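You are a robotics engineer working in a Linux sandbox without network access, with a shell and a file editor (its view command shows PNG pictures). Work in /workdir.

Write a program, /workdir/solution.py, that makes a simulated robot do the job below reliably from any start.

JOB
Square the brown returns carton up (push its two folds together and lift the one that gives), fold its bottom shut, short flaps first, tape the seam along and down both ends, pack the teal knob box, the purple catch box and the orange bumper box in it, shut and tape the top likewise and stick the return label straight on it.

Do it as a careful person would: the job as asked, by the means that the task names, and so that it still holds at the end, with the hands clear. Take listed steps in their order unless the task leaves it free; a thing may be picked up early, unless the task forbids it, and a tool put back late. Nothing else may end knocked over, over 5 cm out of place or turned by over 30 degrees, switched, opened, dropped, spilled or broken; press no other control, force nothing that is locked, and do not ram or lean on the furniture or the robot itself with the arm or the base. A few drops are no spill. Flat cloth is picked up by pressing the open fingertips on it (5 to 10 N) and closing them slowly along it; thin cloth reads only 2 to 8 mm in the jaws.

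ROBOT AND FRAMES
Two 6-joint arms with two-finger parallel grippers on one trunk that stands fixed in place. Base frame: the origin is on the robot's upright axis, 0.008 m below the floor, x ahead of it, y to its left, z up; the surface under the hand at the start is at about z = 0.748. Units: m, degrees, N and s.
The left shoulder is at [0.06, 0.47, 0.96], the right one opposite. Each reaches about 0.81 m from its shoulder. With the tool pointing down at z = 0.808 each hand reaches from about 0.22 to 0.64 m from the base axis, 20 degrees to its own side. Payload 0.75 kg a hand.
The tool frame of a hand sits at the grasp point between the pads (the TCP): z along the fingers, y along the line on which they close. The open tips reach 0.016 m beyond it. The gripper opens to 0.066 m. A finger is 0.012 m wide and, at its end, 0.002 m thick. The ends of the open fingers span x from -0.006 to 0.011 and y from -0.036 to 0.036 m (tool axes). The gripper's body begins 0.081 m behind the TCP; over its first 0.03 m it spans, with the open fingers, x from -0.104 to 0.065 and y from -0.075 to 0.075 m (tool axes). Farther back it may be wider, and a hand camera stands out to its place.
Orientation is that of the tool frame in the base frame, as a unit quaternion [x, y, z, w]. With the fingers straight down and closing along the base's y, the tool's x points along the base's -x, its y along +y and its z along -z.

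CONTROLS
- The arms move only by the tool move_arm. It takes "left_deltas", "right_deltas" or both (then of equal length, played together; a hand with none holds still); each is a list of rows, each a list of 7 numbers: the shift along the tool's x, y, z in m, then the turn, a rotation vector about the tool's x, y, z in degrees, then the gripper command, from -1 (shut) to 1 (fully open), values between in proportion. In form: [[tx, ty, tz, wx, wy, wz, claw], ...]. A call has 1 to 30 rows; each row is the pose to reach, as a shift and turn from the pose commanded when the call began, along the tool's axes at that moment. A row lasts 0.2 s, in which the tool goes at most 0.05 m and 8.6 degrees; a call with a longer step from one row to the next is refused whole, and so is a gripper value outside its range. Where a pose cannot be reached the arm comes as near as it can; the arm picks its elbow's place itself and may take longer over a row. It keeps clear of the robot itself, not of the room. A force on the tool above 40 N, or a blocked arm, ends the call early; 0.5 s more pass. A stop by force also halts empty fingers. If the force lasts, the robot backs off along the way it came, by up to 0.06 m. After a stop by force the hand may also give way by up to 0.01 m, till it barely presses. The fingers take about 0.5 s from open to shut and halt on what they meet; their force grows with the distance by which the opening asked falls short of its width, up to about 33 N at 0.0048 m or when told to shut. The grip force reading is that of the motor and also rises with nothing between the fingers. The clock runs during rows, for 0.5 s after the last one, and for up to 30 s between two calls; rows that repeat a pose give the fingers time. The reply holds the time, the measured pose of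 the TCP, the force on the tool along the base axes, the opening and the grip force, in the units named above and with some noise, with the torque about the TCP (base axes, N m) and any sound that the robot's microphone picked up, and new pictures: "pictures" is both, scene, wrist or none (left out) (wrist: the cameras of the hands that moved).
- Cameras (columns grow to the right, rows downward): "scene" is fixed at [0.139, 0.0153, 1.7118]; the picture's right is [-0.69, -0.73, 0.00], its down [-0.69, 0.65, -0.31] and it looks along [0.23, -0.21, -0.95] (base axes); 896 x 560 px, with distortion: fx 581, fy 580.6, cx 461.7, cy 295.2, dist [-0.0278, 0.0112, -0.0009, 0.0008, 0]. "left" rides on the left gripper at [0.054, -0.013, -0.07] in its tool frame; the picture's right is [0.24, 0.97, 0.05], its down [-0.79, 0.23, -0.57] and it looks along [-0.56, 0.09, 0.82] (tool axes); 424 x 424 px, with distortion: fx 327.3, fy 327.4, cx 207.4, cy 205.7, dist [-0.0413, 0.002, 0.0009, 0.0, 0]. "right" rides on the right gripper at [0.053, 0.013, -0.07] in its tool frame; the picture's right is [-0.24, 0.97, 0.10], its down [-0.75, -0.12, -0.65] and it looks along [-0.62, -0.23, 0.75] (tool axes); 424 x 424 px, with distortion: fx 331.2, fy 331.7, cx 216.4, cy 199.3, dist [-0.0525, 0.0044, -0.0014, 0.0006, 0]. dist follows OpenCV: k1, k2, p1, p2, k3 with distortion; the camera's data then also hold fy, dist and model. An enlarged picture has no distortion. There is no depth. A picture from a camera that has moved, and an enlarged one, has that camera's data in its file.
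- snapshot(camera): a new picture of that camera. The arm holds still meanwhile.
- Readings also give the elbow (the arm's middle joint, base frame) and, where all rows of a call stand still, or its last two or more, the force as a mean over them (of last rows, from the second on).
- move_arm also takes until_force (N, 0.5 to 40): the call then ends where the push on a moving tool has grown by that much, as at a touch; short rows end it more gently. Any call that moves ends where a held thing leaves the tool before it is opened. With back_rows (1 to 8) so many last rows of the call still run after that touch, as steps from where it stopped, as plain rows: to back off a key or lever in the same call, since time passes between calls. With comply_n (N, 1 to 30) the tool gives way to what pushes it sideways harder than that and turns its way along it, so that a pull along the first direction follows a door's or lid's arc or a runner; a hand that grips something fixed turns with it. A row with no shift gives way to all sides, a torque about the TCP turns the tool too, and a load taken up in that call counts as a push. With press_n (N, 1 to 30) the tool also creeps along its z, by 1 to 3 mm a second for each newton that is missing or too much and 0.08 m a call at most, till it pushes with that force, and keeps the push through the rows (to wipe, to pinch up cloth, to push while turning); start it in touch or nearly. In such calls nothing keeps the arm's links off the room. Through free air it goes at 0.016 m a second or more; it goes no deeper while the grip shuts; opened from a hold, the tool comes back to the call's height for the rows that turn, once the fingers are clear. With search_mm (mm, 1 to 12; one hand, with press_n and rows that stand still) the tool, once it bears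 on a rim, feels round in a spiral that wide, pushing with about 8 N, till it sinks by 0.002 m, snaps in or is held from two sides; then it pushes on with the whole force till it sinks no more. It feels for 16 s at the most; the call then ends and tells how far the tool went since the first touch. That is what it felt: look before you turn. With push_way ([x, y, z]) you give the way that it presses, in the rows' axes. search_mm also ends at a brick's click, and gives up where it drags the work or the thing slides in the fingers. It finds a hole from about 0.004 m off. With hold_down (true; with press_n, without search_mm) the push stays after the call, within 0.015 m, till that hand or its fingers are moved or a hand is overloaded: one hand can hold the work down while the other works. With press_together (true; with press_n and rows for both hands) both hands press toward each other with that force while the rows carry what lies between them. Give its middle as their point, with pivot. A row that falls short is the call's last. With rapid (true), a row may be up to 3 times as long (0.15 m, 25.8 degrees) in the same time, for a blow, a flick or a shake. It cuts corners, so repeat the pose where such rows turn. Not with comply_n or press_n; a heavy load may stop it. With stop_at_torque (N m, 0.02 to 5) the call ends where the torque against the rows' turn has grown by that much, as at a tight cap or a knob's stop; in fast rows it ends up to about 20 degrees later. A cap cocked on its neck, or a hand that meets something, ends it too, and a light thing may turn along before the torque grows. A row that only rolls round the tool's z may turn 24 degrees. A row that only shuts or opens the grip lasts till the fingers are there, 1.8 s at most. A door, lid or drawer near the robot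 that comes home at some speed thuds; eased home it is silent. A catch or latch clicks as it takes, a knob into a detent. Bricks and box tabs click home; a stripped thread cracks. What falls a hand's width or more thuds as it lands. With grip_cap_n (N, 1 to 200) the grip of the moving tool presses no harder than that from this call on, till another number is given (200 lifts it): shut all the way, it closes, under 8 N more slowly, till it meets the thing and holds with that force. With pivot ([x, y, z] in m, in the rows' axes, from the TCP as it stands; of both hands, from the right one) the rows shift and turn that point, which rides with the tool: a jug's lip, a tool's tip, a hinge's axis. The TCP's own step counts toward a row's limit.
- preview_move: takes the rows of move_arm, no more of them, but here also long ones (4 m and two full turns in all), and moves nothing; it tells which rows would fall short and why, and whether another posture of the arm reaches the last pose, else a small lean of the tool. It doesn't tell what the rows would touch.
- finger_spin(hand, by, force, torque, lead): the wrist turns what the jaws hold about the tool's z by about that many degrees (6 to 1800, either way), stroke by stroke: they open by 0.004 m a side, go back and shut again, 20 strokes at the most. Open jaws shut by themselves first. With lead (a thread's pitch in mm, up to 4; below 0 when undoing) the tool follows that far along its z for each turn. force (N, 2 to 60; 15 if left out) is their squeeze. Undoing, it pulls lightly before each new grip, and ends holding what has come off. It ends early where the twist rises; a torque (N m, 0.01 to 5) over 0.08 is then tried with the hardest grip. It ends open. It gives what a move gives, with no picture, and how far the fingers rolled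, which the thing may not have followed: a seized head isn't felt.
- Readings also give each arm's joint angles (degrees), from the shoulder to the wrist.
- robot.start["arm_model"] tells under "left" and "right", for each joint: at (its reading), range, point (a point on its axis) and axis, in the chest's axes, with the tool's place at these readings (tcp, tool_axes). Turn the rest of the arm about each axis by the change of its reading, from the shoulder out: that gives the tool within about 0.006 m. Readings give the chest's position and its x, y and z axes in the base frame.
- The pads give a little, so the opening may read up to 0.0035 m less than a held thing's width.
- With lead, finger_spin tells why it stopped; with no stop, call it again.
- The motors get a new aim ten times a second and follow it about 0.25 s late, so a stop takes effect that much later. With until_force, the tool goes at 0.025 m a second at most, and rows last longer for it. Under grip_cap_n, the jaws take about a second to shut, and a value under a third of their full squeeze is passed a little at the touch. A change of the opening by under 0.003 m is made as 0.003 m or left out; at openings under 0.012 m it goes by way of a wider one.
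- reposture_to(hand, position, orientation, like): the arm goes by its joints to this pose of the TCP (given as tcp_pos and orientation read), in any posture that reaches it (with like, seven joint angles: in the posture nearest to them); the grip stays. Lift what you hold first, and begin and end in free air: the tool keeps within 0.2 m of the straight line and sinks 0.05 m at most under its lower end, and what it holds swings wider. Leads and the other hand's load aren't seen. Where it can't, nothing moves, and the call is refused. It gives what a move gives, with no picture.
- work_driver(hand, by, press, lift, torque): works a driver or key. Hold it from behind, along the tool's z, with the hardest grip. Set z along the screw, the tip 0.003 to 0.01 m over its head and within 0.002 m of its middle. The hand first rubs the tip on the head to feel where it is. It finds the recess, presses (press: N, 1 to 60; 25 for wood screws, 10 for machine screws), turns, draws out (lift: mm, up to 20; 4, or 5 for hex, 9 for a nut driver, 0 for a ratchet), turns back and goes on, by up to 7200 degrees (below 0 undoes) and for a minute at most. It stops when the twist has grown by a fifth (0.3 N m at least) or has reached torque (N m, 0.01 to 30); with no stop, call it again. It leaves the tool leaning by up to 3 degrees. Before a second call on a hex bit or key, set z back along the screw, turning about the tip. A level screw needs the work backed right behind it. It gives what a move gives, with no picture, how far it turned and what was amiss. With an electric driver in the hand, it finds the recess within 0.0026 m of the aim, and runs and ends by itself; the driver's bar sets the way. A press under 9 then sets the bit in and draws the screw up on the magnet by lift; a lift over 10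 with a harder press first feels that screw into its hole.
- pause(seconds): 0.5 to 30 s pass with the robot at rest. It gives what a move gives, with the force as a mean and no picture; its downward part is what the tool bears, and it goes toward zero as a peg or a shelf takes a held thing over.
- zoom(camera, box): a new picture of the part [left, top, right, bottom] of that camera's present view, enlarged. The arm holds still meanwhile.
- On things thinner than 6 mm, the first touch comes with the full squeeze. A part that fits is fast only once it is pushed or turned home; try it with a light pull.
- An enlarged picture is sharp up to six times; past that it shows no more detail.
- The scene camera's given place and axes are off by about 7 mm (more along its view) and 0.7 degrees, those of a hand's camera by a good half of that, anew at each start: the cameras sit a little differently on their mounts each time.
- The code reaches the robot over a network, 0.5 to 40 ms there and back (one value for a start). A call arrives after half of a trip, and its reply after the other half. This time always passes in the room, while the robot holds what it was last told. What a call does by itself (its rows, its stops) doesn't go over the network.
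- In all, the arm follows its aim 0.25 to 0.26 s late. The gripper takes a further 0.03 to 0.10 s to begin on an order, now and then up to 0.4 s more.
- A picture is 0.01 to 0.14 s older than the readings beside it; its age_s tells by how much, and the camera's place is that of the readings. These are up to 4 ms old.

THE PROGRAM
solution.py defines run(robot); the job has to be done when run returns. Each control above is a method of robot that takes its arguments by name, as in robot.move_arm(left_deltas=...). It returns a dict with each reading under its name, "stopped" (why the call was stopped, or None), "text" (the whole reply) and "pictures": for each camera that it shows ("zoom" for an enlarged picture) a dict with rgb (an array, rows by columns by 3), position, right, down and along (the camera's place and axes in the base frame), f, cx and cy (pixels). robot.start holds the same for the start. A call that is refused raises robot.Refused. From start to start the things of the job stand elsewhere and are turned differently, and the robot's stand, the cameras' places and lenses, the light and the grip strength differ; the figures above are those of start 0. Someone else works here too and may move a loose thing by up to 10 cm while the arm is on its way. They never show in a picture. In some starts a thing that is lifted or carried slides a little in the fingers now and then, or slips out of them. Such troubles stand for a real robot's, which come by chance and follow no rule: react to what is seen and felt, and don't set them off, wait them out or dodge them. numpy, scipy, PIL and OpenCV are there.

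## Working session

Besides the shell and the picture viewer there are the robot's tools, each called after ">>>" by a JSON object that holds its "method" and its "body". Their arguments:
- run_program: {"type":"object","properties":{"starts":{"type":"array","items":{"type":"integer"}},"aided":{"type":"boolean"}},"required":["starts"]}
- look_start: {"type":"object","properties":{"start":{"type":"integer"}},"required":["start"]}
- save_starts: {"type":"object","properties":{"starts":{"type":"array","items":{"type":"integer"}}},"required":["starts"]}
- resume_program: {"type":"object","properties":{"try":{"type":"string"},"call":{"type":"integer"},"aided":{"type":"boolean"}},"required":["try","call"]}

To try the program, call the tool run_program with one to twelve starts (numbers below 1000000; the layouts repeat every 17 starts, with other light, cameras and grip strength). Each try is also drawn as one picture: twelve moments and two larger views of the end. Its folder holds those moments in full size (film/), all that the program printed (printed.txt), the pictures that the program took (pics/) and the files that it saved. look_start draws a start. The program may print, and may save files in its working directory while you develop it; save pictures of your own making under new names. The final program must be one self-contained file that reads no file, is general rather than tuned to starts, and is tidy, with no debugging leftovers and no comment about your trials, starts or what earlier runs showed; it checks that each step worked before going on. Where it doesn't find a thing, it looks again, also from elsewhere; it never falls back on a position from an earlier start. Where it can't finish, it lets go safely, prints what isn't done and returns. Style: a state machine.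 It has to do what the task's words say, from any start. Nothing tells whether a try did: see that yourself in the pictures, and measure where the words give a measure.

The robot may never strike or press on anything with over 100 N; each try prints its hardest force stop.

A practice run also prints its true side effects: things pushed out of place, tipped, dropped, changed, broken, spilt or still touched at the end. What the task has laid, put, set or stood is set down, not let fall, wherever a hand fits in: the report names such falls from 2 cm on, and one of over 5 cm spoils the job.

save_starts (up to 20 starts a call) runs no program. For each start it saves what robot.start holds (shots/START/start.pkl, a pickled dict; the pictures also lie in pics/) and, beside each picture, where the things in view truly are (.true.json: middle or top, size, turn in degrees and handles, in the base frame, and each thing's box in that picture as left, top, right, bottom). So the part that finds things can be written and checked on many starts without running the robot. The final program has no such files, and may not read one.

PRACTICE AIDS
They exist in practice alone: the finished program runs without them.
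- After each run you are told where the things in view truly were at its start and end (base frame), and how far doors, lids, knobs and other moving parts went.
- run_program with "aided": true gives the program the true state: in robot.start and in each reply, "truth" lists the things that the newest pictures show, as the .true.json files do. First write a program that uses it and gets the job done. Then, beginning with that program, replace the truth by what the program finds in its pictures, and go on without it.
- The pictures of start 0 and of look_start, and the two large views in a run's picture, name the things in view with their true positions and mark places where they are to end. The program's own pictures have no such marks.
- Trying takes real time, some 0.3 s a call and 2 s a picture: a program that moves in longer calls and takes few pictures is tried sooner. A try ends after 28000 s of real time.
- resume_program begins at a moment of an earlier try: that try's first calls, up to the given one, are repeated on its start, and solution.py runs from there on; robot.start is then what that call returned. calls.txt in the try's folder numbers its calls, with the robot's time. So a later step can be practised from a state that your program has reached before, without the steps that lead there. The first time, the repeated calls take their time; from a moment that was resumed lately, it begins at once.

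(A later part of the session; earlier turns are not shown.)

```bash
cd /workdir; cat src/p8_boxes.py src/p9c_job.py src/q_run.py
```

```text
# ---------------------------------------------------------------- moving and packing the boxes

# A hold on a box: the hand's azimuth from the box's length, its pitch and its lean to the side.
TABLE_HOLDS = [(end, pitch, sway) for sway in (0, 9, -9, 16, -16) for pitch in (90, 80, 70, 55) for end in (0, 180)]
PACKING_HOLDS = [(0, 65, 0), (180, 65, 0)]
PACKED_END = 0.048  # along the carton; a box beyond it would keep the far flap from being creased
FINGER_ROOM = 0.007  # between two packed boxes
BOX_LIFT = 0.048  # that takes a box clear of the others
HAND_ROOM = 0.05  # between the carton and a box, for that to be picked up


def box_waypoint(box, hold, params=None):
    """The open hand astride a box, a little beyond its middle if it leans."""
    body, = box.model(box.params if params is None else params).slabs
    end, pitch, sway = hold
    local = (body.half[0] - 0.032) * (pitch < 70) * heading(end) + (body.half[2] - 0.015) * Z
    return Waypoint(body.centre + body.axes @ local, body.axes @ aim(end, pitch) @ turn(0, sway), OPEN)


def box_path(box, hold, height, params=None, claw=OPEN):
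    astride = box_waypoint(box, hold, params)._replace(claw=claw)
    return [moved(astride, height * Z), moved(astride, 0.03 * Z), astride]


def hold_ease(mover, hand, box, hold, params=None):
    astride = box_waypoint(box, hold, params)
    return min(mover.ease(hand, [astride], (box.name, TABLE, FLAT, "unknown")) + 0.3,
               mover.ease(hand, [moved(astride, 0.02 * Z), moved(astride, 0.08 * Z)], (box.name,)))


def pick_box(bench, hand, box, choose_hold):
    """Grips a box and lifts it just clear of the others."""
    mover = bench.mover
    bench.approach(box.name, lambda: {hand: box_path(box, choose_hold(), 0.06)})
    hold = choose_hold()
    require(hold_ease(mover, hand, box, hold) > -0.1, f"the {box.name} has come to lie out of the {hand} hand's reach")
    astride, (body,) = box_waypoint(box, hold), box.slabs
    mover.travel(**{hand: box_path(box, hold, 0.06)})
    mover.go(0.05, 2, **{hand: [moved(astride, 0.03 * Z), astride]})
    mover.grip(hand, SHUT, 6, grip_cap_n=14)
    centres = body.centre + np.outer((-0.6, 0, 0.6), body.half[0] * body.axes[:, 0])
    local = (centres - astride.place) @ astride.axes
    box.hold = hold
    bench.lift(hand, Cargo(box.name, 2 * body.half[1], 1, np.c_[local, [0.03] * 3], local[1]), BOX_LIFT)


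def set_box_down(bench, hand, box, params):
    """Lowers the held box to where `params` have it, and rises clear of it."""
    mover = bench.mover
    down = box_waypoint(box, box.hold, params)._replace(claw=SHUT)
    mover.check_hold(hand)
    mover.go(0.06, 2, **{hand: [moved(down, BOX_LIFT * Z), down]})
    TRACE(mover, bench, True, down.place)
    require(mover.error(hand)[2] < 0.017, f"the {box.name} has come down on something")
    mover.check_hold(hand)
    mover.grip(hand, claw_for(mover.opening(hand) + 0.006), 3, grip_cap_n=200)
    mover.arms[hand].cargo, box.params = EMPTY, params
    bench.note(box.name)
    mover.shift(0.08, **{hand: BOX_LIFT * Z})


def free_spot(bench, box, suits):
    """The nearest free spot for a box that `suits` rates as good, the hand to take it there, and how easy that is."""
    mover = bench.mover
    neighbours = bench.others(box.name, GUN) + [grown(slab, 0.04) for slab in bench.things[GUN].slabs]
    pick_ease = {(hand, hold): hold_ease(mover, hand, box, hold) for hold in TABLE_HOLDS for hand in HANDS}
    ways = [way for way, ease in pick_ease.items() if ease > min(max(pick_ease.values()) - 0.3, 0.4)]

    def best_way(params):
        return easiest(ways, lambda way: hold_ease(mover, way[0], box, way[1], params))

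    def room(params):
        origin, axes = pose_of(params)
        points = origin + level_grid((-1, -1), (1.1, 1.1), 0, 0.4).reshape(-1, 3) * box.slabs[0].half @ axes.T
        inside = min(cv2.pointPolygonTest(bench.own_area, (float(x), float(y)), True) for x, y, _ in points[::5])
        return min(1 + inside / 0.03, (points[:, 0].min() - bench.edge) / 0.01,
                   min(distance_to(slab, np.vstack([points, points + 0.075 * Z])).min() for slab in neighbours) / 0.012)

    spots = level_grid((-0.21, -0.45), (0.28, 0.22), 0, 0.015).reshape(-1, 3)
    moves = sorted(((*spot[:2], by, 0, 0) for spot in spots for by in range(-90, 91, 30)),
                   key=lambda move: math.hypot(move[0], move[1], move[2] / 2000))
    goal, ease = easiest((box.params + move for move in moves), room, suits, lambda params: best_way(params)[1])
    return goal, best_way(goal)[0][0], ease


def shift_box(bench, box, suits):
    """Moves a box to the nearest free spot that `suits` rates as good."""
    mover = bench.mover
    goal, hand, ease = free_spot(bench, box, suits)
    LOG("shift", box.name, goal - box.params, ease, [hand])
    require(ease > 0.1, f"there is no free spot for the {box.name}")
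    pick_box(bench, hand, box, lambda: easiest(TABLE_HOLDS, lambda hold: hold_ease(mover, hand, box, hold),
                                               lambda hold: hold_ease(mover, hand, box, hold, goal))[0])
    mover.travel(**{hand: box_path(box, box.hold, BOX_LIFT, goal, SHUT)})
    set_box_down(bench, hand, box, goal)


def clear_boxes(bench, slabs, names=BOXES):
    """Moves every box named that reaches into the slabs out of them, if possible to either side of the work."""
    for name in names:
        box = bench.things[name]

        def suits(params):
            gap = min(distance_to(slab, box.model(params).points).min() for slab in slabs)
            return min(0.3 + gap / 0.02, 0.4 if -0.37 < params[1] < -0.04 else 1)

        if name in bench.mover.obstacles and suits(box.params) < 0.3:
            shift_box(bench, box, suits)


def put_box_back(bench, hand):
    box = bench.things[bench.mover.arms[hand].cargo.name]
    bench.mover.travel(**{hand: box_path(box, box.hold, BOX_LIFT, claw=SHUT)})
    set_box_down(bench, hand, box, box.params)


def slot_for(bench, box, aside=1):
    """The held box in the carton: the first two lie across its floor, `aside` of the middle, the third on top of them."""
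    carton = bench.things[CARTON]
    teal, purple = (bench.things[name].slabs[0].half for name in (TEAL, PURPLE))
    along, up = {TEAL: (PACKED_END - teal[1], 0.003), PURPLE: (PACKED_END - 2 * teal[1] - FINGER_ROOM - purple[1], 0.007),
                 ORANGE: (-0.002, 2 * teal[2] + 0.003)}[box.name]
    middle = carton.top(aside * along, HALF_WIDTH - 0.009 - box.slabs[0].half[0])
    return vec(*middle[:2], carton.yaw + 90 - box.hold[0], bench.table + 2 * BOARD + up, box.params[4])


def entry_path(bench, box):
    """The way of the held box down the carton's middle, where the hand passes between the flaps' edges."""
    carton, slot = bench.things[CARTON], slot_for(bench, box, aside=0)
    down = box_waypoint(box, box.hold, slot)._replace(claw=SHUT)
    to_rim = carton.top(up=FLAP) - pose_of(slot)[0]
    return [moved(down, to_rim + 0.025 * Z), moved(down, to_rim - 0.02 * Z), moved(down, (to_rim[2] - 0.05) * Z),
            moved(down, BOX_LIFT * Z)]


def pack_box(bench, box):
    mover = bench.mover

    def best_hold(params=None):
        return easiest(PACKING_HOLDS, lambda hold: hold_ease(mover, RIGHT, box, hold, params))

    def handy(params=None):
        return best_hold(params)[1]

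    def inside():
        return distance_to(bench.things[CARTON].footprint(0), box.pose[0]) < 0

    if inside():  # it has slipped out of the fingers there, and lies in the carton unless it is seen beside it
        with contextlib.suppress(Setback):
            bench.look(box.name, step_back=True)
        if inside():
            return
    if handy() < 0.5:
        if free_spot(bench, box, handy)[2] < 0.25:
            later = BOXES[BOXES.index(box.name) + 1:]
            in_the_way = {name: mover.obstacles.pop(name) for name in later}
            body, = box.model(free_spot(bench, box, handy)[0]).slabs
            mover.obstacles.update(in_the_way)
            clear_boxes(bench, [grown(body, 0.015)], later)
        shift_box(bench, box, handy)
    pick_box(bench, RIGHT, box, lambda: best_hold()[0])
    bench.look(CARTON, [LEFT], step_back=True)
    way_in = bench.approach(CARTON, lambda: {RIGHT: entry_path(bench, box)}, [LEFT])[RIGHT]
    mover.go(0.06, 2, right=way_in[:2])
    require(mover.error(RIGHT)[2] < 0.012, f"the {box.name} does not go into the carton")
    mover.go(0.06, right=way_in[2:])
    bench.glance(CARTON, [LEFT])
    set_box_down(bench, RIGHT, box, slot_for(bench, box))
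    mover.go(0.08, right=[waypoint._replace(claw=mover.arms[RIGHT].claw) for waypoint in way_in[::-1]])


# ---------------------------------------------------------------- the job

MOST_SETBACKS = 5  # in one state before the job is given up
MOST_VISITS = 25  # to one state for one task
MOST_MOVES = 7  # of the carton for one task
SQUARING, BOTTOM, TURNING, TOP = "squaring up", "taping the bottom shut", "turning over", "taping the top shut"


class State(enum.Enum):
    SURVEY = enum.auto()
    MAKE_ROOM = enum.auto()
    OPEN_UP = enum.auto()
    SQUARE = enum.auto()
    SET_IN_PLACE = enum.auto()
    FOLD_SHORT = enum.auto()
    CREASE_SHORT = enum.auto()
    FOLD_LONG = enum.auto()
    TAKE_GUN = enum.auto()
    TAPE = enum.auto()
    RETURN_GUN = enum.auto()
    CHECK_TAPE = enum.auto()
    TURN_OVER = enum.auto()
    PACK = enum.auto()
    TAKE_LABEL = enum.auto()
    STICK_LABEL = enum.auto()
    RUB_LABEL = enum.auto()
    RECOVER = enum.auto()
    WITHDRAW = enum.auto()
    DONE = enum.auto()


class Job:
    """The state machine. Each state has a method of its name that returns the next state.

    A state that finds that its step has not worked raises Setback; it is then begun anew by way of RECOVER.
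    """

    def __init__(self, robot):
        self.mover = Mover(robot)
        self.bench = Bench(self.mover)
        self.to_do = [SQUARING, BOTTOM, TURNING, *BOXES, TOP, LABEL]
        self.flaps, self.taping = SHORT_FLAPS + LONG_FLAPS, Taping()  # still to be folded and taped on this side
        self.spot = None  # where the carton is to stand for the next task
        self.gun_home = self.gun_left_at = None
        self.interrupted = State.SURVEY
        self.visits, self.setbacks, self.moves = Counter(), Counter(), Counter()

    @property
    def carton(self):
        return self.bench.things[CARTON]

    def step(self, state):
        """A state as it is used for the present task."""
        return state, len(self.to_do)

    def in_place(self):
        """Whether the carton stands where the next task can be done."""
        if self.carton.posture != self.spot.posture:
            return False
        return alike(self.carton.params, self.spot.params, 0.8) or self.to_do[0] != TURNING and min(
            standing_ease(self.bench, self.carton), work_ease(self.mover, self.carton)) > 0.35

    def next_work(self):
        """The state that goes on with the carton once it stands in place."""
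        if self.to_do[0] not in (BOTTOM, TOP):
            return State.TURN_OVER if self.to_do[0] == TURNING else State.PACK
        if not self.flaps:
            return State.TAKE_GUN
        if self.flaps[0] in LONG_FLAPS:
            return State.FOLD_LONG
        return State.FOLD_SHORT if self.carton.flaps[self.flaps[0]] < HALF_FOLDED else State.CREASE_SHORT

    def holds(self, name):
        return any(arm.cargo.name == name for arm in self.mover.arms.values())

    def advance(self, state):
        """Carries out a state and returns the next one."""
        self.visits[self.step(state)] += state not in (State.RECOVER, State.WITHDRAW)
        try:
            require(self.visits[self.step(state)] <= MOST_VISITS, "the work does not get on")
            return getattr(self, state.name.lower())()
        except Exception as trouble:  # whatever it is, the hands are to let go safely
            return self.set_back(state, trouble)

    def set_back(self, state, trouble):
        """Counts a setback; after too many in one step, the job is wound up."""
        print(f"Setback in {state.name}: {trouble}")
        if state is not State.RECOVER:
            self.interrupted = state
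        self.setbacks[self.step(self.interrupted)] += 1
        if self.setbacks[self.step(self.interrupted)] > MOST_SETBACKS:
            if self.interrupted is State.WITHDRAW:
                return State.DONE
            self.interrupted = State.WITHDRAW
        return State.RECOVER

    def survey(self):
        for hand in HANDS:
            self.mover.anchor(hand)
        self.bench.survey(self.setbacks[self.step(State.SURVEY)])
        self.gun_home = self.gun_left_at = self.bench.things[GUN].params
        LOG("edge", self.bench.edge)
        return State.MAKE_ROOM

    def make_room(self):
        bench = self.bench
        goal = place_to_open(bench)
        LOG("drag", (goal - bench.things[FLAT].params)[:2])
        clear_boxes(bench, opening_room(self.mover, goal))
        if np.linalg.norm(goal - bench.things[FLAT].params) > 0.01:
            drag_flat(bench, goal)
        return State.OPEN_UP

    def open_up(self):
        pop_open(self.bench, (0, -0.0012, 0.0006)[self.setbacks[self.step(State.OPEN_UP)] % 3])
        return State.SQUARE

    def square(self):
        overfold(self.bench)
        require(abs(self.carton.corner - 90) < 10, "the carton is not square")
        self.to_do.remove(SQUARING)
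        return State.SET_IN_PLACE

    def set_in_place(self):
        bench, carton, task = self.bench, self.carton, self.to_do[0]
        if self.spot is None:
            self.spot = turning_spot(bench, carton) if task == TURNING else work_spot(bench, BOTTOM_UP if task == BOTTOM else UPRIGHT)
        if self.in_place():
            return self.next_work()
        self.moves[task] += 1
        require(self.moves[task] <= MOST_MOVES, "the carton does not come to stand where it should")
        if task in (BOTTOM, TEAL) and min(carton.flaps[LONG_FLAPS]) < UNFOLDED:
            stand = next_stand(bench, self.spot)
            clear_boxes(bench, [stand.footprint(), self.spot.footprint(HAND_ROOM)])
            carry_by_flap(bench, stand)
        else:
            stand = self.spot
            clear_boxes(bench, sliding_room(carton, stand) + turning_room(stand) * (task == TURNING), [name for name in BOXES if name in self.to_do])
            slide(bench, stand)
        return State.SET_IN_PLACE

    def fold_short(self):
        fold_flap(self.bench, self.flaps[0])
        return State.SET_IN_PLACE

    def crease_short(self):
        enough = CREASED[self.flaps[0]] - 2 * self.setbacks[self.step(State.CREASE_SHORT)]
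        require(crease_flap(self.bench, self.flaps[0]) >= enough, "a short flap has sprung back")
        self.flaps.pop(0)
        return State.SET_IN_PLACE

    def fold_long(self):
        fold_flap(self.bench, self.flaps[0])
        self.flaps.pop(0)
        return State.SET_IN_PLACE

    def take_gun(self):
        if not self.holds(GUN):
            grip_gun(self.bench)
            found = self.bench.things[GUN].params
            if self.gun_left_at is not None and not alike(found, self.gun_left_at):
                self.gun_home = found  # someone else has given it a new place
            self.gun_left_at = None
            lift_gun(self.bench)
        return State.TAPE if self.taping.to_do else State.RETURN_GUN

    def tape(self):
        if not self.holds(GUN):
            return State.TAKE_GUN
        if self.in_place():
            tape_seam(self.bench, self.taping)
        return State.RETURN_GUN

    def return_gun(self):
        if self.holds(GUN):
            lay_gun(self.bench, self.gun_home)
        found = self.bench.look(GUN, [RIGHT]).params
        if not alike(found, self.gun_home, 1.8):
            return State.TAKE_GUN
        self.gun_left_at = found
        return State.CHECK_TAPE

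    def check_tape(self):
        if self.taping.to_do:
            return State.SET_IN_PLACE
        self.taping.to_do = missing_strokes(self.bench, self.taping)
        require(not self.taping.to_do, "some tape is missing")
        self.flaps, self.taping, self.spot = SHORT_FLAPS + LONG_FLAPS, Taping(), None
        return State.SET_IN_PLACE if self.to_do.pop(0) == BOTTOM else State.TAKE_LABEL

    def turn_over(self):
        if self.in_place():
            clear_boxes(self.bench, turning_room(self.carton))
            turn_over(self.bench)
        if self.carton.posture == UPRIGHT:
            self.to_do.remove(TURNING)
            self.spot = None
        return State.SET_IN_PLACE

    def pack(self):
        pack_box(self.bench, self.bench.things[self.to_do[0]])
        self.to_do.pop(0)
        return State.PACK if self.to_do[0] in BOXES else State.FOLD_SHORT

    def take_label(self):
        take_label(self.bench)
        return State.STICK_LABEL

    def stick_label(self):
        if not self.holds(LABEL):
            return State.TAKE_LABEL
        stick_label(self.bench)
        return State.RUB_LABEL

    def rub_label(self):
        if abs(rub_label(self.bench)) < 5:
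            self.to_do.remove(LABEL)
        return State.WITHDRAW

    def recover(self):
        self.bench.free_hands()
        for hand, arm in self.mover.arms.items():
            if arm.cargo.name in BOXES:
                put_box_back(self.bench, hand)
        if self.interrupted is not State.WITHDRAW:
            self.bench.find_carton()
        if self.interrupted in (State.OPEN_UP, State.SQUARE):
            return State.OPEN_UP if CARTON in self.bench.things else State.MAKE_ROOM
        if self.interrupted in (State.FOLD_SHORT, State.CREASE_SHORT, State.FOLD_LONG, State.PACK):
            return State.SET_IN_PLACE
        return self.interrupted

    def withdraw(self):
        if self.holds(GUN):
            lay_gun(self.bench, self.gun_home)
        for hand, arm in self.mover.arms.items():
            if arm.cargo is not EMPTY:
                self.mover.let_down([hand])
                self.bench.free_hands()
        self.bench.park()
        return State.DONE


def run(robot):
    job, state = Job(robot), State.SURVEY
    while state is not State.DONE:
        state = job.advance(state)
    if job.to_do:
        print("Not done:", ", ".join(job.to_do))
```

```bash
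cd /workdir; for d in runs/093*; do echo "${d: -3} $(grep -h 'FAIL\|TODO' $d/log.txt | cut -c1-130 | tr '\n' ';')"; done; ./TT '093*' | cut -c1-200
```

```text
301 [386 729] FAIL travel<approach<pack_box<pack Setback('the move was stopped: stopped in row 6 (right hand): the held thing left the;[462 866] FAIL go<lift<pick_box<pack_box<pack Setback('the move was stopped: stopped in row 5 (right hand): the held thing left th;[555 1032] FAIL go<crease_flap<crease_short Setback('the move was stopped: stopped in row 19 (right hand): the held thing left the;[758 1364] FAIL check_tape Setback('some tape is missing');[802 1430] FAIL roll<tape_seam<tape Setback('the roller has missed its place on the carton');[826 1458] FAIL roll<tape_seam<tape Setback('the roller has missed its place on the carton');[975 1754] TODO [];
302 [277 539] FAIL roll<tape_seam<tape Setback('the roller has missed its place on the carton');[378 699] FAIL shift_box<clear_boxes<pack_box<pack Setback('there is no free spot for the orange bumper box');[389 737] FAIL shift_box<clear_boxes<pack_box<pack Setback('there is no free spot for the orange bumper box');[400 775] FAIL shift_box<clear_boxes<pack_box<pack Setback('there is no free spot for the orange bumper box');[411 812] FAIL shift_box<clear_boxes<pack_box<pack Setback('there is no free spot for the orange bumper box');[422 850] FAIL shift_box<clear_boxes<pack_box<pack Setback('there is no free spot for the orange bumper box');[433 888] FAIL shift_box<clear_boxes<pack_box<pack Setback('there is no free spot for the orange bumper box');[441 928] TODO ['teal knob box', 'purple catch box', 'orange bumper box', 'taping the top shut', 'return label'];
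303 [355 692] FAIL pick_box<shift_box<pack_box<pack Setback("the teal knob box has come to lie out of the right hand's reach");[530 1021] FAIL go<crease_flap<crease_short Setback('the move was stopped: stopped in row 19 (right hand): the force on the tool p;[705 1361] TODO [];
304 [635 1264] TODO [];
306 [28 46] FAIL calibrate<survey<survey Setback('the right camera could not be calibrated');[418 775] FAIL travel<approach<pack_box<pack Setback('the move was stopped: stopped in row 4 (right hand): the held thing left the;[656 1197] FAIL roll<tape_seam<tape Setback('the roller has missed its place on the carton');[741 1362] FAIL label_on_carton<rub_label<rub_label Setback('the label is not on the carton');[764 1382] FAIL label_on_carton<rub_label<rub_label Setback('the label is not on the carton');[787 1402] FAIL label_on_carton<rub_label<rub_label Setback('the label is not on the carton');[810 1422] FAIL label_on_carton<rub_label<rub_label Setback('the label is not on the carton');[847 1486] TODO [];
307 [146 302] FAIL fold_flap<fold_short Setback("the fingers have missed a flap's edge");[683 1346] TODO [];
308 [53 109] FAIL pop_open<open_up Setback('the carton has not opened');[603 1151] FAIL roll<tape_seam<tape Setback('the roller has missed its place on the carton');[681 1314] TODO [];
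309 [295 559] FAIL check_tape Setback('some tape is missing');[480 930] FAIL go<lift<pick_box<shift_box<pack_box<pack Setback('the move was stopped: stopped in row 5 (left hand): the held thin;[575 1104] FAIL fold_flap<fold_short Setback('a flap has sprung back');[765 1471] TODO [];
312 [226 433] FAIL roll<tape_seam<tape Setback('the roller has missed its place on the carton');[333 638] FAIL check_tape Setback('some tape is missing');[767 1472] TODO [];
314 [524 1004] FAIL crease_short Setback('a short flap has sprung back');[668 1248] FAIL check_tape Setback('some tape is missing');[756 1439] TODO [];
315 [68 138] FAIL pop_open<open_up Setback('the carton has not opened');[103 195] FAIL pop_open<open_up Setback('the carton has not opened');[138 245] FAIL go<go<pop_open<open_up Setback('the move was stopped: stopped in row 9 (left hand): the force on the tool passed it;[454 842] FAIL pick_box<pack_box<pack Setback("the teal knob box has come to lie out of the right hand's reach");[781 1476] TODO [];
316 [516 1008] FAIL crease_short Setback('a short flap has sprung back');[684 1330] TODO [];

093_301@215 FW -49>5,-7 w23.8 r1; FW -54>-1,-6 w25.1 r1; fs 94>25,-3 r5; ns 36>-104,1 r8; NW -24>-68,-9 w25.1 r0; NW -27>-69,-6 w26.4 r1; s bare[] 
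093_301@654 FW -49>-3,-6 w24.1 r1; s FW -57>-7,-5 w24.8 r1; s fs 103>37,-2 r5; ns 38>-98,2 r9; s NW -34>-73,-18 w25.7 r0; s s NW -36>-74,-11 w27.1 r3; bare[003] 
093_301@777 s s FW -49>-8,7 w26.1 r5; 
093_301@812 
093_301@836 s 
093_301@867 fs 93>26,-7 r5; ns 32>-104,-6 r7; s NW -14>-58,-5 w24.8 r0; s s NW -22>-66,0 w27.1 r3; bare[]
093_302@226 FW -49>5,0 w23.1 r4; fs 97>27,-5 r4; ns 25>-127,2 r7; 
093_302@287 s NW -9>-56,-8 w22.9 r3; bare[]
093_303@219 FW -48>7,6 w22.7 r4; fs 98>32,-4 r4; s ns 26>-125,-25 r0; ns 25>-126,-9 r8; s NW -18>-59,-13 w23.0 r3; bare[] 
093_303@598 FW -49>7,1 w23.2 r4; fs 92>27,-4 r4; ns 20>-129,-3 r7; s NW -11>-50,-3 w22.8 r3; bare[]
093_304@203 FW -47>7,-1 w22.8 r4; fs 93>27,-3 r4; ns 19>-132,-1 r9; s NW -8>-45,3 w22.4 r3; bare[] 
093_304@531 FW -51>-1,-4 w22.8 r3; fs 99>36,-4 r5; ns 27>-104,3 r7; s s NW -14>-55,1 w22.8 r4; bare[]
093_306@234 FW -45>16,22 w22.7 r0; FW -50>7,-8 w23.5 r4; fs 103>35,-4 r4; ns 31>-106,2 r7; s NW -16>-58,-8 w23.2 r4; bare[] 
093_306@605 s FW -56>13,-9 w22.7 r4; ns 37>-102,-3 r8; 
093_306@666 s NW -8>-46,-2 w21.9 r3; bare[]
093_307@232 FW -51>-5,-1 w23.3 r4; fs 100>32,-3 r3; ns 31>-124,3 r7; NW -14>-55,-9 w23.7 r2; s bare[] 
093_307@578 s s FW -53>-5,-1 w23.7 r4; fs 96>27,0 r5; ns 30>-107,-4 r7; s s NW -22>-61,-4 w23.7 r4; bare[]
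093_308@224 FW -49>8,-5 w23.2 r4; fs 94>26,-2 r2; ns 27>-129,5 r7; s NW -8>-53,-11 w22.9 r3; bare[] 
093_308@555 FW -48>2,-3 w23.2 r4; fs 97>29,-4 r3; ns 25>-125,-2 r7; 
093_308@613 s NW -11>-52,-6 w23.2 r3; bare[]
093_309@204 FW -51>4,1 w22.6 r4; fs 98>29,-3 r4; ns 27>-126,-17 r6; NW -18>-59,-18 w23.2 r1; NW -16>-55,-16 w23.6 r0; s bare[3] 
093_309@314 s NW -4>-47,2 w24.2 r3; bare[] 
093_309@660 FW -47>8,1 w22.9 r4; fs 97>28,-5 r4; ns 20>-133,-4 r7; s s NW -13>-54,-1 w23.2 r4; bare[]
093_312@185 FW -47>-4,2 w23.9 r1; FW -50>-8,-2 w24.5 r1; 
093_312@236 s 
093_312@267 fs 94>27,0 r5; ns 28>-106,4 r7; ns -103>-90,4 r4; s bare[3] 
093_312@353 NW -15>-59,1 w23.9 r0; s NW -15>-56,-4 w25.1 r2; bare[] 
093_312@649 FW -51>2,-3 w23.9 r2; fs 97>28,-4 r3; ns 23>-109,-6 r7; NW -16>-56,-6 w24.5 r1; NW -15>-57,-6 w25.4 r2; s bare[]
093_314@230 FW -51>6,-3 w22.4 r4; fs 101>33,-2 r3; ns 31>-125,2 r7; s NW -15>-56,-8 w22.8 r3; bare[] 
093_314@591 FW -50>-2,-4 w23.0 r3; fs 98>32,-5 r5; ns 29>-123,-2 r7; ns -90>-83,6 r3; s bare[3] 
093_314@687 s s NW -9>-56,14 w23.0 r4; bare[]
093_315@308 FW -44>8,2 w23.0 r4; fs 97>31,1 r4; ns 24>-128,-4 r7; s NW -12>-55,-1 w23.0 r3; bare[] 
093_315@678 FW -51>1,5 w23.6 r4; fs 94>28,0 r4; ns 18>-138,-13 r7; s s NW -12>-52,3 w22.7 r4; bare[]
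093_316@213 FW -50>-1,-5 w23.2 r3; fs 97>27,-7 r3; ns 25>-129,2 r8; s NW -12>-52,-4 w23.2 r3; bare[] 
093_316@583 s s ns 29>-124,-6 r7; s NW -11>-45,-4 w22.0 r3; bare[]
```

```bash
cd /workdir; cat src/p9b_label.py; cat src/harness.py
```

```text
# ---------------------------------------------------------------- the label

LABEL_GRIP = vec(-0.046, 0.026, 0)  # from its middle: the corner that overhangs the feeder
LABEL_ASIDE = 0.025  # from the seam to its middle, once it is stuck on
LABEL_APPROACH = -50  # the fingers' azimuth from its length
LABEL_IN_HAND = aim(LABEL_APPROACH, 0, 90).T
LABEL_SLOPE = 16  # at which it hangs from level fingers
LABEL_HOVER = 0.085


def label_outline(params):
    """The label: x, y, yaw and z of the corner that is gripped, its slope along the fingers and its far end's droop."""
    strips = LABEL_HALF[0] / 3 * turn(1, params[5] * (1 - np.linspace(1, 0, 6) ** 3))[..., 0]
    spine, side = np.cumsum([-LABEL_HALF[0] * X - LABEL_GRIP, *strips], axis=0), LABEL_HALF[1] * Y
    ends = [line_outline(end - side, end + side, 8) for end in spine[::6]]
    sides = [line_outline(start + by, end + by, 2) for start, end in zip(spine, spine[1:]) for by in (-side, side)]
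    corner, axes = pose_of(params)
    return assemble(ends + sides, corner, axes @ to_matrix(params[4] * heading(LABEL_APPROACH + 90)))


LABEL_POINTS = label_outline(vec(0, 0, 0, 0, LABEL_SLOPE, 15)).points[::3] @ LABEL_IN_HAND.T
HELD_LABEL = Cargo(LABEL, 0, 0, np.c_[LABEL_POINTS, np.zeros(len(LABEL_POINTS))], upside=LABEL_IN_HAND[:, 2])


def sighted_label(bench, hanging):
    """The label's parameters in the latest views, if they show it hanging over its place on the carton, or lying there."""
    carton = bench.things[CARTON]
    x, y, z = label_hold(carton, LABEL_HOVER * hanging + 0.002).place
    fitter = Fitter(label_outline, bench.views)
    free = vec(1, 1, 1, *[hanging] * 3)
    fit = fitter.locate([vec(x, y, carton.yaw, z, slope * hanging, 5 * hanging) for slope in (10, LABEL_SLOPE, 22)],
                        vec(0.01, 0.01, 4, 0.004, 8, 6) * free, 0.021, range(-24, 25, 3), 0.003, 2)
    LOG("label", fit - (x, y, carton.yaw, z, 0, 0), fitter.support(fit))
    return fit if fitter.support(fit) > 0.3 else None


def label_hold(carton, up):
    """The left hand with the label over its place."""
    return Waypoint(carton.top(*(LABEL_GRIP + (0, LABEL_ASIDE, up))), carton.axes @ LABEL_IN_HAND.T, SHUT)


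def label_path(bench, swing, pitch):
    """The left fingers slide over the label's free corner, lift it off the feeder and bring it over the carton."""
    origin, axes = bench.things[LABEL].pose
    grip = Waypoint(origin + axes @ LABEL_GRIP + LABEL_HEIGHT * Z, axes @ aim(LABEL_APPROACH + swing, pitch, 90), -0.2)
    back, over = -0.03 * axes @ heading(LABEL_APPROACH + swing), label_hold(bench.things[CARTON], LABEL_HOVER)
    return [moved(grip, 1.5 * back + 0.08 * Z), moved(grip, back), grip,
            moved(grip, 0.125 * Z - 0.03 * axes[:, 0])._replace(claw=SHUT), over._replace(axes=turn(2, swing) @ over.axes)]


def take_label(bench):
    mover = bench.mover
    path = bench.approach(LABEL, lambda: {LEFT: easiest(
        (label_path(bench, swing, pitch) for pitch in (25, 32) for swing in (0, -10, 10)),
        lambda path: mover.ease(LEFT, path, (LABEL, "unknown")))[0]})[LEFT]
    mover.go(0.05, 2, left=path[:3])
    mover.grip(LEFT, SHUT, 3, grip_cap_n=200)
    mover.go(0.035, left=path[3:4])
    mover.arms[LEFT].cargo = HELD_LABEL
    TRACE(mover, bench, True, mover.arms[LEFT].pose[0])
    mover.go(0.08, left=path[4:])


def stick_label(bench):
    """The left hand lays the label on the carton, and lets go while the right fingertips hold its far end down."""
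    mover = bench.mover
    mover.travel(left=[label_hold(bench.things[CARTON], LABEL_HOVER)])
    for aside in (-30, 0, -55):
        bench.watch(bench.things[CARTON].top(), [RIGHT], aside)
        carton = bench.look(CARTON, [RIGHT])
        if (hanging := sighted_label(bench, True)) is not None:
            break
        mover.travel(left=[label_hold(carton, LABEL_HOVER)])
    else:
        mover.arms[LEFT].cargo = EMPTY
        raise Setback("the label is not in the fingers")
    held, turned = mover.arms[LEFT].waypoint, turn(2, carton.yaw - hanging[2])
    low = Waypoint(label_hold(carton, 0.022).place + turned @ (held.place - pose_of(hanging)[0]) * (1, 1, 0), turned @ held.axes, SHUT)
    press = Waypoint(carton.top(0.038, LABEL_ASIDE - 0.01, 0.004), aim(carton.yaw + 110, 50), -0.2, -8 * Z)
    mover.travel(right=[moved(press, 0.08 * Z - 0.08 * carton.across)])
    mover.go(0.04, 2, left=[moved(low, 0.06 * Z), low])
    TRACE(mover, bench, True, carton.top())
    mover.go(0.05, 2, right=[moved(press, 0.03 * Z), moved(press, 0.01 * Z)])
    mover.go(0.04, 5, right=mover.corrected(RIGHT, [press]))
    TRACE(mover, bench, True, carton.top())
    mover.grip(LEFT, -0.5)
    mover.arms[LEFT].cargo = EMPTY
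    mover.shift(0.04, left=-0.04 * low.axes[:, 2])
    mover.shift(left=0.08 * Z + 0.08 * carton.across)
    mover.shift(0.05, right=0.04 * Z)


def label_on_carton(bench):
    """Looks where the label lies on the carton."""
    for aside in (0, -20, 20):
        bench.watch(bench.things[CARTON].top(), aside=aside)
        bench.look(CARTON)
        if (params := sighted_label(bench, False)) is not None:
            return params
    raise Setback("the label is not on the carton")


def rub_label(bench):
    """Presses the label down from end to end; returns by how many degrees it is askew."""
    corner, axes = pose_of(label_on_carton(bench))
    path = []
    for along in np.linspace(5, -5, 6) / 6 * LABEL_HALF[0]:
        hand = axes @ aim(0, 90)
        press = Waypoint(corner + axes @ (along * X - LABEL_GRIP) - hand @ PAD_MIDDLE, hand, 0.4, -9 * Z)
        path += [moved(press, 0.012 * Z), moved(press, NOUGHT), press, press, press, moved(press, 0.012 * Z)]
    path = [moved(path[0], 0.04 * Z), *path, moved(path[-1], 0.04 * Z)]
    bench.mover.travel(right=path)
    bench.mover.go(0.05, right=path)
    return wrap(label_on_carton(bench)[2] - bench.things[CARTON].yaw)




# ======== DEV HARNESS
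import pickle, time, json, traceback, base64, zlib, io
np.set_printoptions(precision=3, suppress=True, linewidth=220)
_log = open('log.txt', 'w'); _T = {'t': 0, 'n': 0, 'truth': {}, 'views': 0, 'w0': time.time()}
def LOG(*a):
    _log.write(f"[{_T['n']} {_T['t']:.0f}] " + ' '.join(f'{x:.3g}' if isinstance(x, (float, np.floating)) else '(' + ' '.join(f'{v:.3f}' if abs(v) < 2 and v else f'{v:.0f}' for v in x.ravel()) + ')' if isinstance(x, np.ndarray) else str(x) for x in a) + (TELL(a) if a[0] in ('carton', 'find', 'T') else '') + '\n'); _log.flush()
def TELL(a):
    T = _T['truth']; o = []
    if a[0] == 'find':
        t = T.get({FLAT: 'c', GUN: 'red tape gun'}.get(a[1], a[1]))
        return f" | {t['centre']} {t['yaw']}" if t else ''
    for k, t in T.items():
        if 'now' in t and k[:2] == 'c ' and abs(t['now']) > 1.5 and 'back wall' not in k and 'right wall' not in k: o.append(''.join(w[0] for w in k.split()[1:3]).upper() + f"={t['now']:.0f}")
        elif k == 'c': o.append(f"{t['centre']} y{t['yaw']} t{t['tilt']}")
    return ' | ' + ' '.join(sorted(o)) if o else ''
def TRACE(mover, bench, shot=False, at=None):
    e = [((mover.true_pose(h)[0] - mover.arms[h].pose[0]) * 1000).round() + 0.0 for h in HANDS]
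    if shot: bench.eyes.scene((mover.true_pose(LEFT)[0] + mover.true_pose(RIGHT)[0]) / 2 if at is None else at, 0.25)
    g, c, o = _T['truth'].get('red tape gun'), _T['truth'].get('c'), []
    if shot and g and c and mover.arms[RIGHT].cargo.name == GUN:
        k = bench.things[CARTON]; yaw = k.yaw + wrap(c['yaw'] - k.yaw, 180); al, ac = heading(yaw), heading(yaw + 90)
        mid = c['centre'] + ac * 0.0768 * np.sign((k.centre - c['centre']) @ ac) + 0.0525 * Z
        u = unit(vec(*g['centre']) - g['handles'][0]); v = unit(np.cross(u, ac)); rol = g['centre'] + 0.1295 * u - 0.0755 * v - mid
        p, ax = mover.true_pose(RIGHT); nom = (p + ax @ HELD_GUN.nose - k.top()) @ k.axes; tr = vec(rol @ al, rol @ ac, rol[2])
        o = ['ROL', str((tr * 1000).round().astype(int).tolist()).replace(' ', ''), 'd', str(((tr - nom) * 1000).round().astype(int).tolist()).replace(' ', ''), f"lean{math.degrees(math.atan2(u @ al, -u[2])) - 10.4:.0f} t{g['tilt']} w{mover.opening(RIGHT) * 1000:.1f} g{mover.reading['right_grasp_force']:.0f}"]
    LOG('T' if shot else 't', *[str(x.astype(int).tolist()).replace(' ','') for x in e], *o)
class Spy:
    def __init__(s, r):
        s._r = r; s.Refused = r.Refused; s.start = r.start; s.note(r.start)
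    def note(s, r):
        _T['t'] = r.get('time_s', _T['t'])
        if r.get('truth'): _T['truth'] = {**_T['truth'], **{t['name'].replace('brown returns carton', 'c').strip(): t for t in r['truth']}}
        if 'left_tcp_pos' in r:
            with open('readings.txt', 'a') as f: f.write(json.dumps([_T['n']] + [r.get(h + k) for h in HANDS for k in ('_tcp_pos', '_force', '_gripper_width')], default=list) + '\n')
        ex = {k: v for k, v in r.items() if not k.startswith(('left_', 'right_', 'chest')) and 'allow' not in k and 'taken' not in k and 'times;' not in k and k not in ('text', 'pictures', 'truth', 'time_s', 'arm_model', 'stops so far') and v is not None}
        if ex: LOG('  !!', ex)
        return r
    def __getattr__(s, name):
        def call(**k):
            _T['n'] += 1
            if name in ('move_arm', 'pause'): _T['truth'] = {}
            return s.note(getattr(s._r, name)(**k))
        return call
def DUMP(tag, views, **extra):
    out = []
    for v in views:
        d = dict(v.__dict__); d['fields'] = {}; d['rgb'] = cv2.imencode('.png', v.rgb)[1]; out.append(d)
    if 'others' in extra: extra['others'] = [tuple(s) for s in extra['others']]
    pickle.dump((out, extra), open(f"look_{_T['n']:03d}_{tag}.pkl", 'wb'))
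_view = Eyes.view
def _view2(s, *a):
    v = _view(s, *a); v.truth = _T['truth']; return v
Eyes.view = _view2
class _P(pickle.Pickler):
    def persistent_id(s, o):
        if isinstance(o, Spy): return ('robot',)
        if o is EMPTY: return ('g', 'EMPTY')
        if isinstance(o, type) and globals().get(o.__name__) is o: return ('g', o.__name__)
        if isinstance(o, Thing): return ('thing', o.name, o.params)
        if isinstance(o, np.ndarray) and (o.dtype == np.uint8 or o.dtype == np.float32 and o.size > 10000): return ('img', o.shape)
class _U(pickle.Unpickler):
    def persistent_load(s, k):
        if k[0] == 'robot': return s.robot
        if k[0] == 'g': return globals()[k[1]]
        if k[0] == 'img': return np.zeros(k[1], np.uint8)
        t = things_of_the_job()[k[1]]; t.params = k[2]; return t
def SAVE(tag, obj):
    with open(f"state_{_T['n']:03d}.pkl", 'wb') as f: _P(f).dump((_T['n'], tag, obj))
    LOG('==== STATE', tag)
def RESTORE(robot):
    u = _U(io.BytesIO(zlib.decompress(base64.b64decode(STATE)))); u.robot = robot; _T['n'], tag, obj = u.load(); return tag, obj
_S = []
def SPOT(*a):
    if a: return _S.append(float(a[0]))
    o = _S.copy(); _S.clear(); return o
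_play = Mover.play
def _play2(s, steps, *a, **k):
    _play(s, steps, *a, **k)
    if 'left_moment' in s.reading:
        with open('kp.txt', 'a') as f:
            for h in steps:
                p, ax = s.arms[h].sent; qr = s.read_joints(h)
                f.write(json.dumps([h, nearest(inverse(h, p + TIPS_PAST_TCP * ax[:, 2], ax), qr), qr, s.reading[h + '_force'], s.reading[h + '_moment'], _T['n']], default=list) + '\n')
Mover.play = _play2
```

```bash
cd /workdir; W=170 ./F 306 700 850 | grep -v "carton (" | head -60; ls runs/093_start306/ | grep look | tail -20; cat off.py
```

```text
701 find return label (.532 .081 -18 .749 1.000) .505 | [.53 .081 .823] -108
705 T [-1,1,-1] [-1,0,-2] | FB=90 FT=90 LB=90 LT=92 LW=88 [.432 -.123 .8] y-30
706 == STICK_LABEL
710 label (.003 .009 -3 -.003 17 4) .339
713 T [-1,-1,2] [2,-1,0] | BB=90 BT=90 FB=90 FT=90 LB=90 LT=92 LW=88 RT=96 [.432 -.123 .8] y-30
716 T [3,2,1] [-2,-1,2] | BB=90 BT=90 FB=90 FT=90 LT=92 LW=88 RB=90 RT=96 [.433 -.123 .8] y-30
720 == RUB_LABEL
724 label (-.008 -.006 .268 0 0 0) .359
733 label (-.006 -.004 .552 0 0 0) .244
737 label (-.009 -.004 2 0 0 0) .252
741 label (-.009 -.004 2 0 0 0) .272
741 FAIL label_on_carton<rub_label<rub_label ('the label is not on the carton')
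742 T | BB=90 BT=90 FB=90 FT=90 LB=90 LT=92 LW=88 RT=96 [.432 -.123 .8] y-30
742 == RECOVER
752 == RUB_LABEL
756 label (-.009 -.004 1.999 0 0 0) .257
760 label (-.009 -.004 2 0 0 0) .28
764 label (-.008 -.003 1.529 0 0 0) .229
764 FAIL label_on_carton<rub_label<rub_label ('the label is not on the carton')
765 T | BB=90 BT=90 FB=90 FT=90 LB=90 LT=92 LW=88 RT=96 [.432 -.123 .8] y-30
765 == RECOVER
775 == RUB_LABEL
779 label (-.008 -.004 1.669 0 0 0) .281
783 label (-.007 -.002 .164 0 0 0) .208
787 label (-.009 -.004 1.857 0 0 0) .262
787 FAIL label_on_carton<rub_label<rub_label ('the label is not on the carton')
788 T | BB=90 BT=90 FB=90 FT=90 LB=90 LT=92 LW=88 RT=96 [.432 -.123 .8] y-30
788 == RECOVER
798 == RUB_LABEL
802 label (-.006 -.002 -1.162 0 0 0) .207
806 label (-.006 -.002 -.734 0 0 0) .189
810 label (-.006 -.002 -.519 0 0 0) .195
810 FAIL label_on_carton<rub_label<rub_label ('the label is not on the carton')
811 T | BB=90 BT=90 FB=90 FT=90 LB=90 LT=92 LW=88 RT=96 [.432 -.123 .8] y-30
811 == RECOVER
821 == RUB_LABEL
825 label (-.009 -.004 2 0 0 0) .281
829 label (-.009 -.004 2 0 0 0) .318
838 label (-.005 -.003 -.283 0 0 0) .286
842 label (-.008 -.004 1.869 0 0 0) .261
846 label (-.008 -.004 1.809 0 0 0) .307
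846 == WITHDRAW
847 == DONE
847 TODO []

look_701_return.pkl
look_710_carton.pkl
look_724_carton.pkl
look_733_carton.pkl
look_737_carton.pkl
look_741_carton.pkl
look_756_carton.pkl
look_760_carton.pkl
look_764_carton.pkl
look_779_carton.pkl
look_783_carton.pkl
look_787_carton.pkl
look_802_carton.pkl
look_806_carton.pkl
look_810_carton.pkl
look_825_carton.pkl
look_829_carton.pkl
look_838_carton.pkl
look_842_carton.pkl
look_846_carton.pkl
import glob,pickle,types,os,sys,time
for _f in sorted(glob.glob('/workdir/src/p[0-9]*.py')): exec(compile(open(_f).read(),_f,'exec'))
np.set_printoptions(precision=3,suppress=True,linewidth=200)
def LOG(*a): pass
def load(path):
    D,extra=pickle.load(open(path,'rb')); V=[]
    for d in D:
        v=View.__new__(View); v.__dict__.update(d); v.rgb=cv2.imdecode(d['rgb'],1); v.fields={}; V.append(v)
    T={}
    for v in V: T.update(v.truth)
    return V,T,extra
def fake(V):
    m=Mover(types.SimpleNamespace(start=None))
    for a in m.arms.values(): a.q=np.zeros(6)
    e=Eyes.__new__(Eyes); e.mover=m; e.mount=np.zeros(6); e.overview=V[-1]; return m,e
def true_table(T):
    o=[T[k]['centre'][2]-d for k,d in(('c',.00175),('c back wall',.0108),('return label',.0751)) if k in T]+[T[k]['foot_top_z'][0] for k in T if 'box' in k]
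    return np.mean(o)
def draw(v,outs,size=450,pad=20,others=()):
    P=np.vstack([trace(v,o,others)[1] for o in outs]+[np.zeros((0,2))])
    if len(P)<3: return np.zeros((size,size,3),np.uint8)
    c=(P.min(0)+P.max(0))/2; k=size/(np.ptp(P,axis=0).max()+2*pad); M=np.array([[k,0,size/2-k*c[0]],[0,k,size/2-k*c[1]]]); im=cv2.warpAffine(v.rgb[...,::-1],M,(size,size),flags=cv2.INTER_CUBIC)
    for p in P: cv2.circle(im,tuple(np.round((M@[*p,1])*4).astype(int)),5,(255,60,0),-1,cv2.LINE_AA,2)
    return im
def sheet(ims,cols,name='/workdir/v/a.jpg'):
    ims=ims+[ims[0]*0]*(-len(ims)%cols); cv2.imwrite(name,np.vstack([np.hstack(ims[i:i+cols]) for i in range(0,len(ims),cols)]))
def best_views(V,o,n): return sorted(V,key=lambda v:-v.sees(o.points).mean()**2*pixels_per_metre(v,o))[:n]
def SPOT(*a): pass
```

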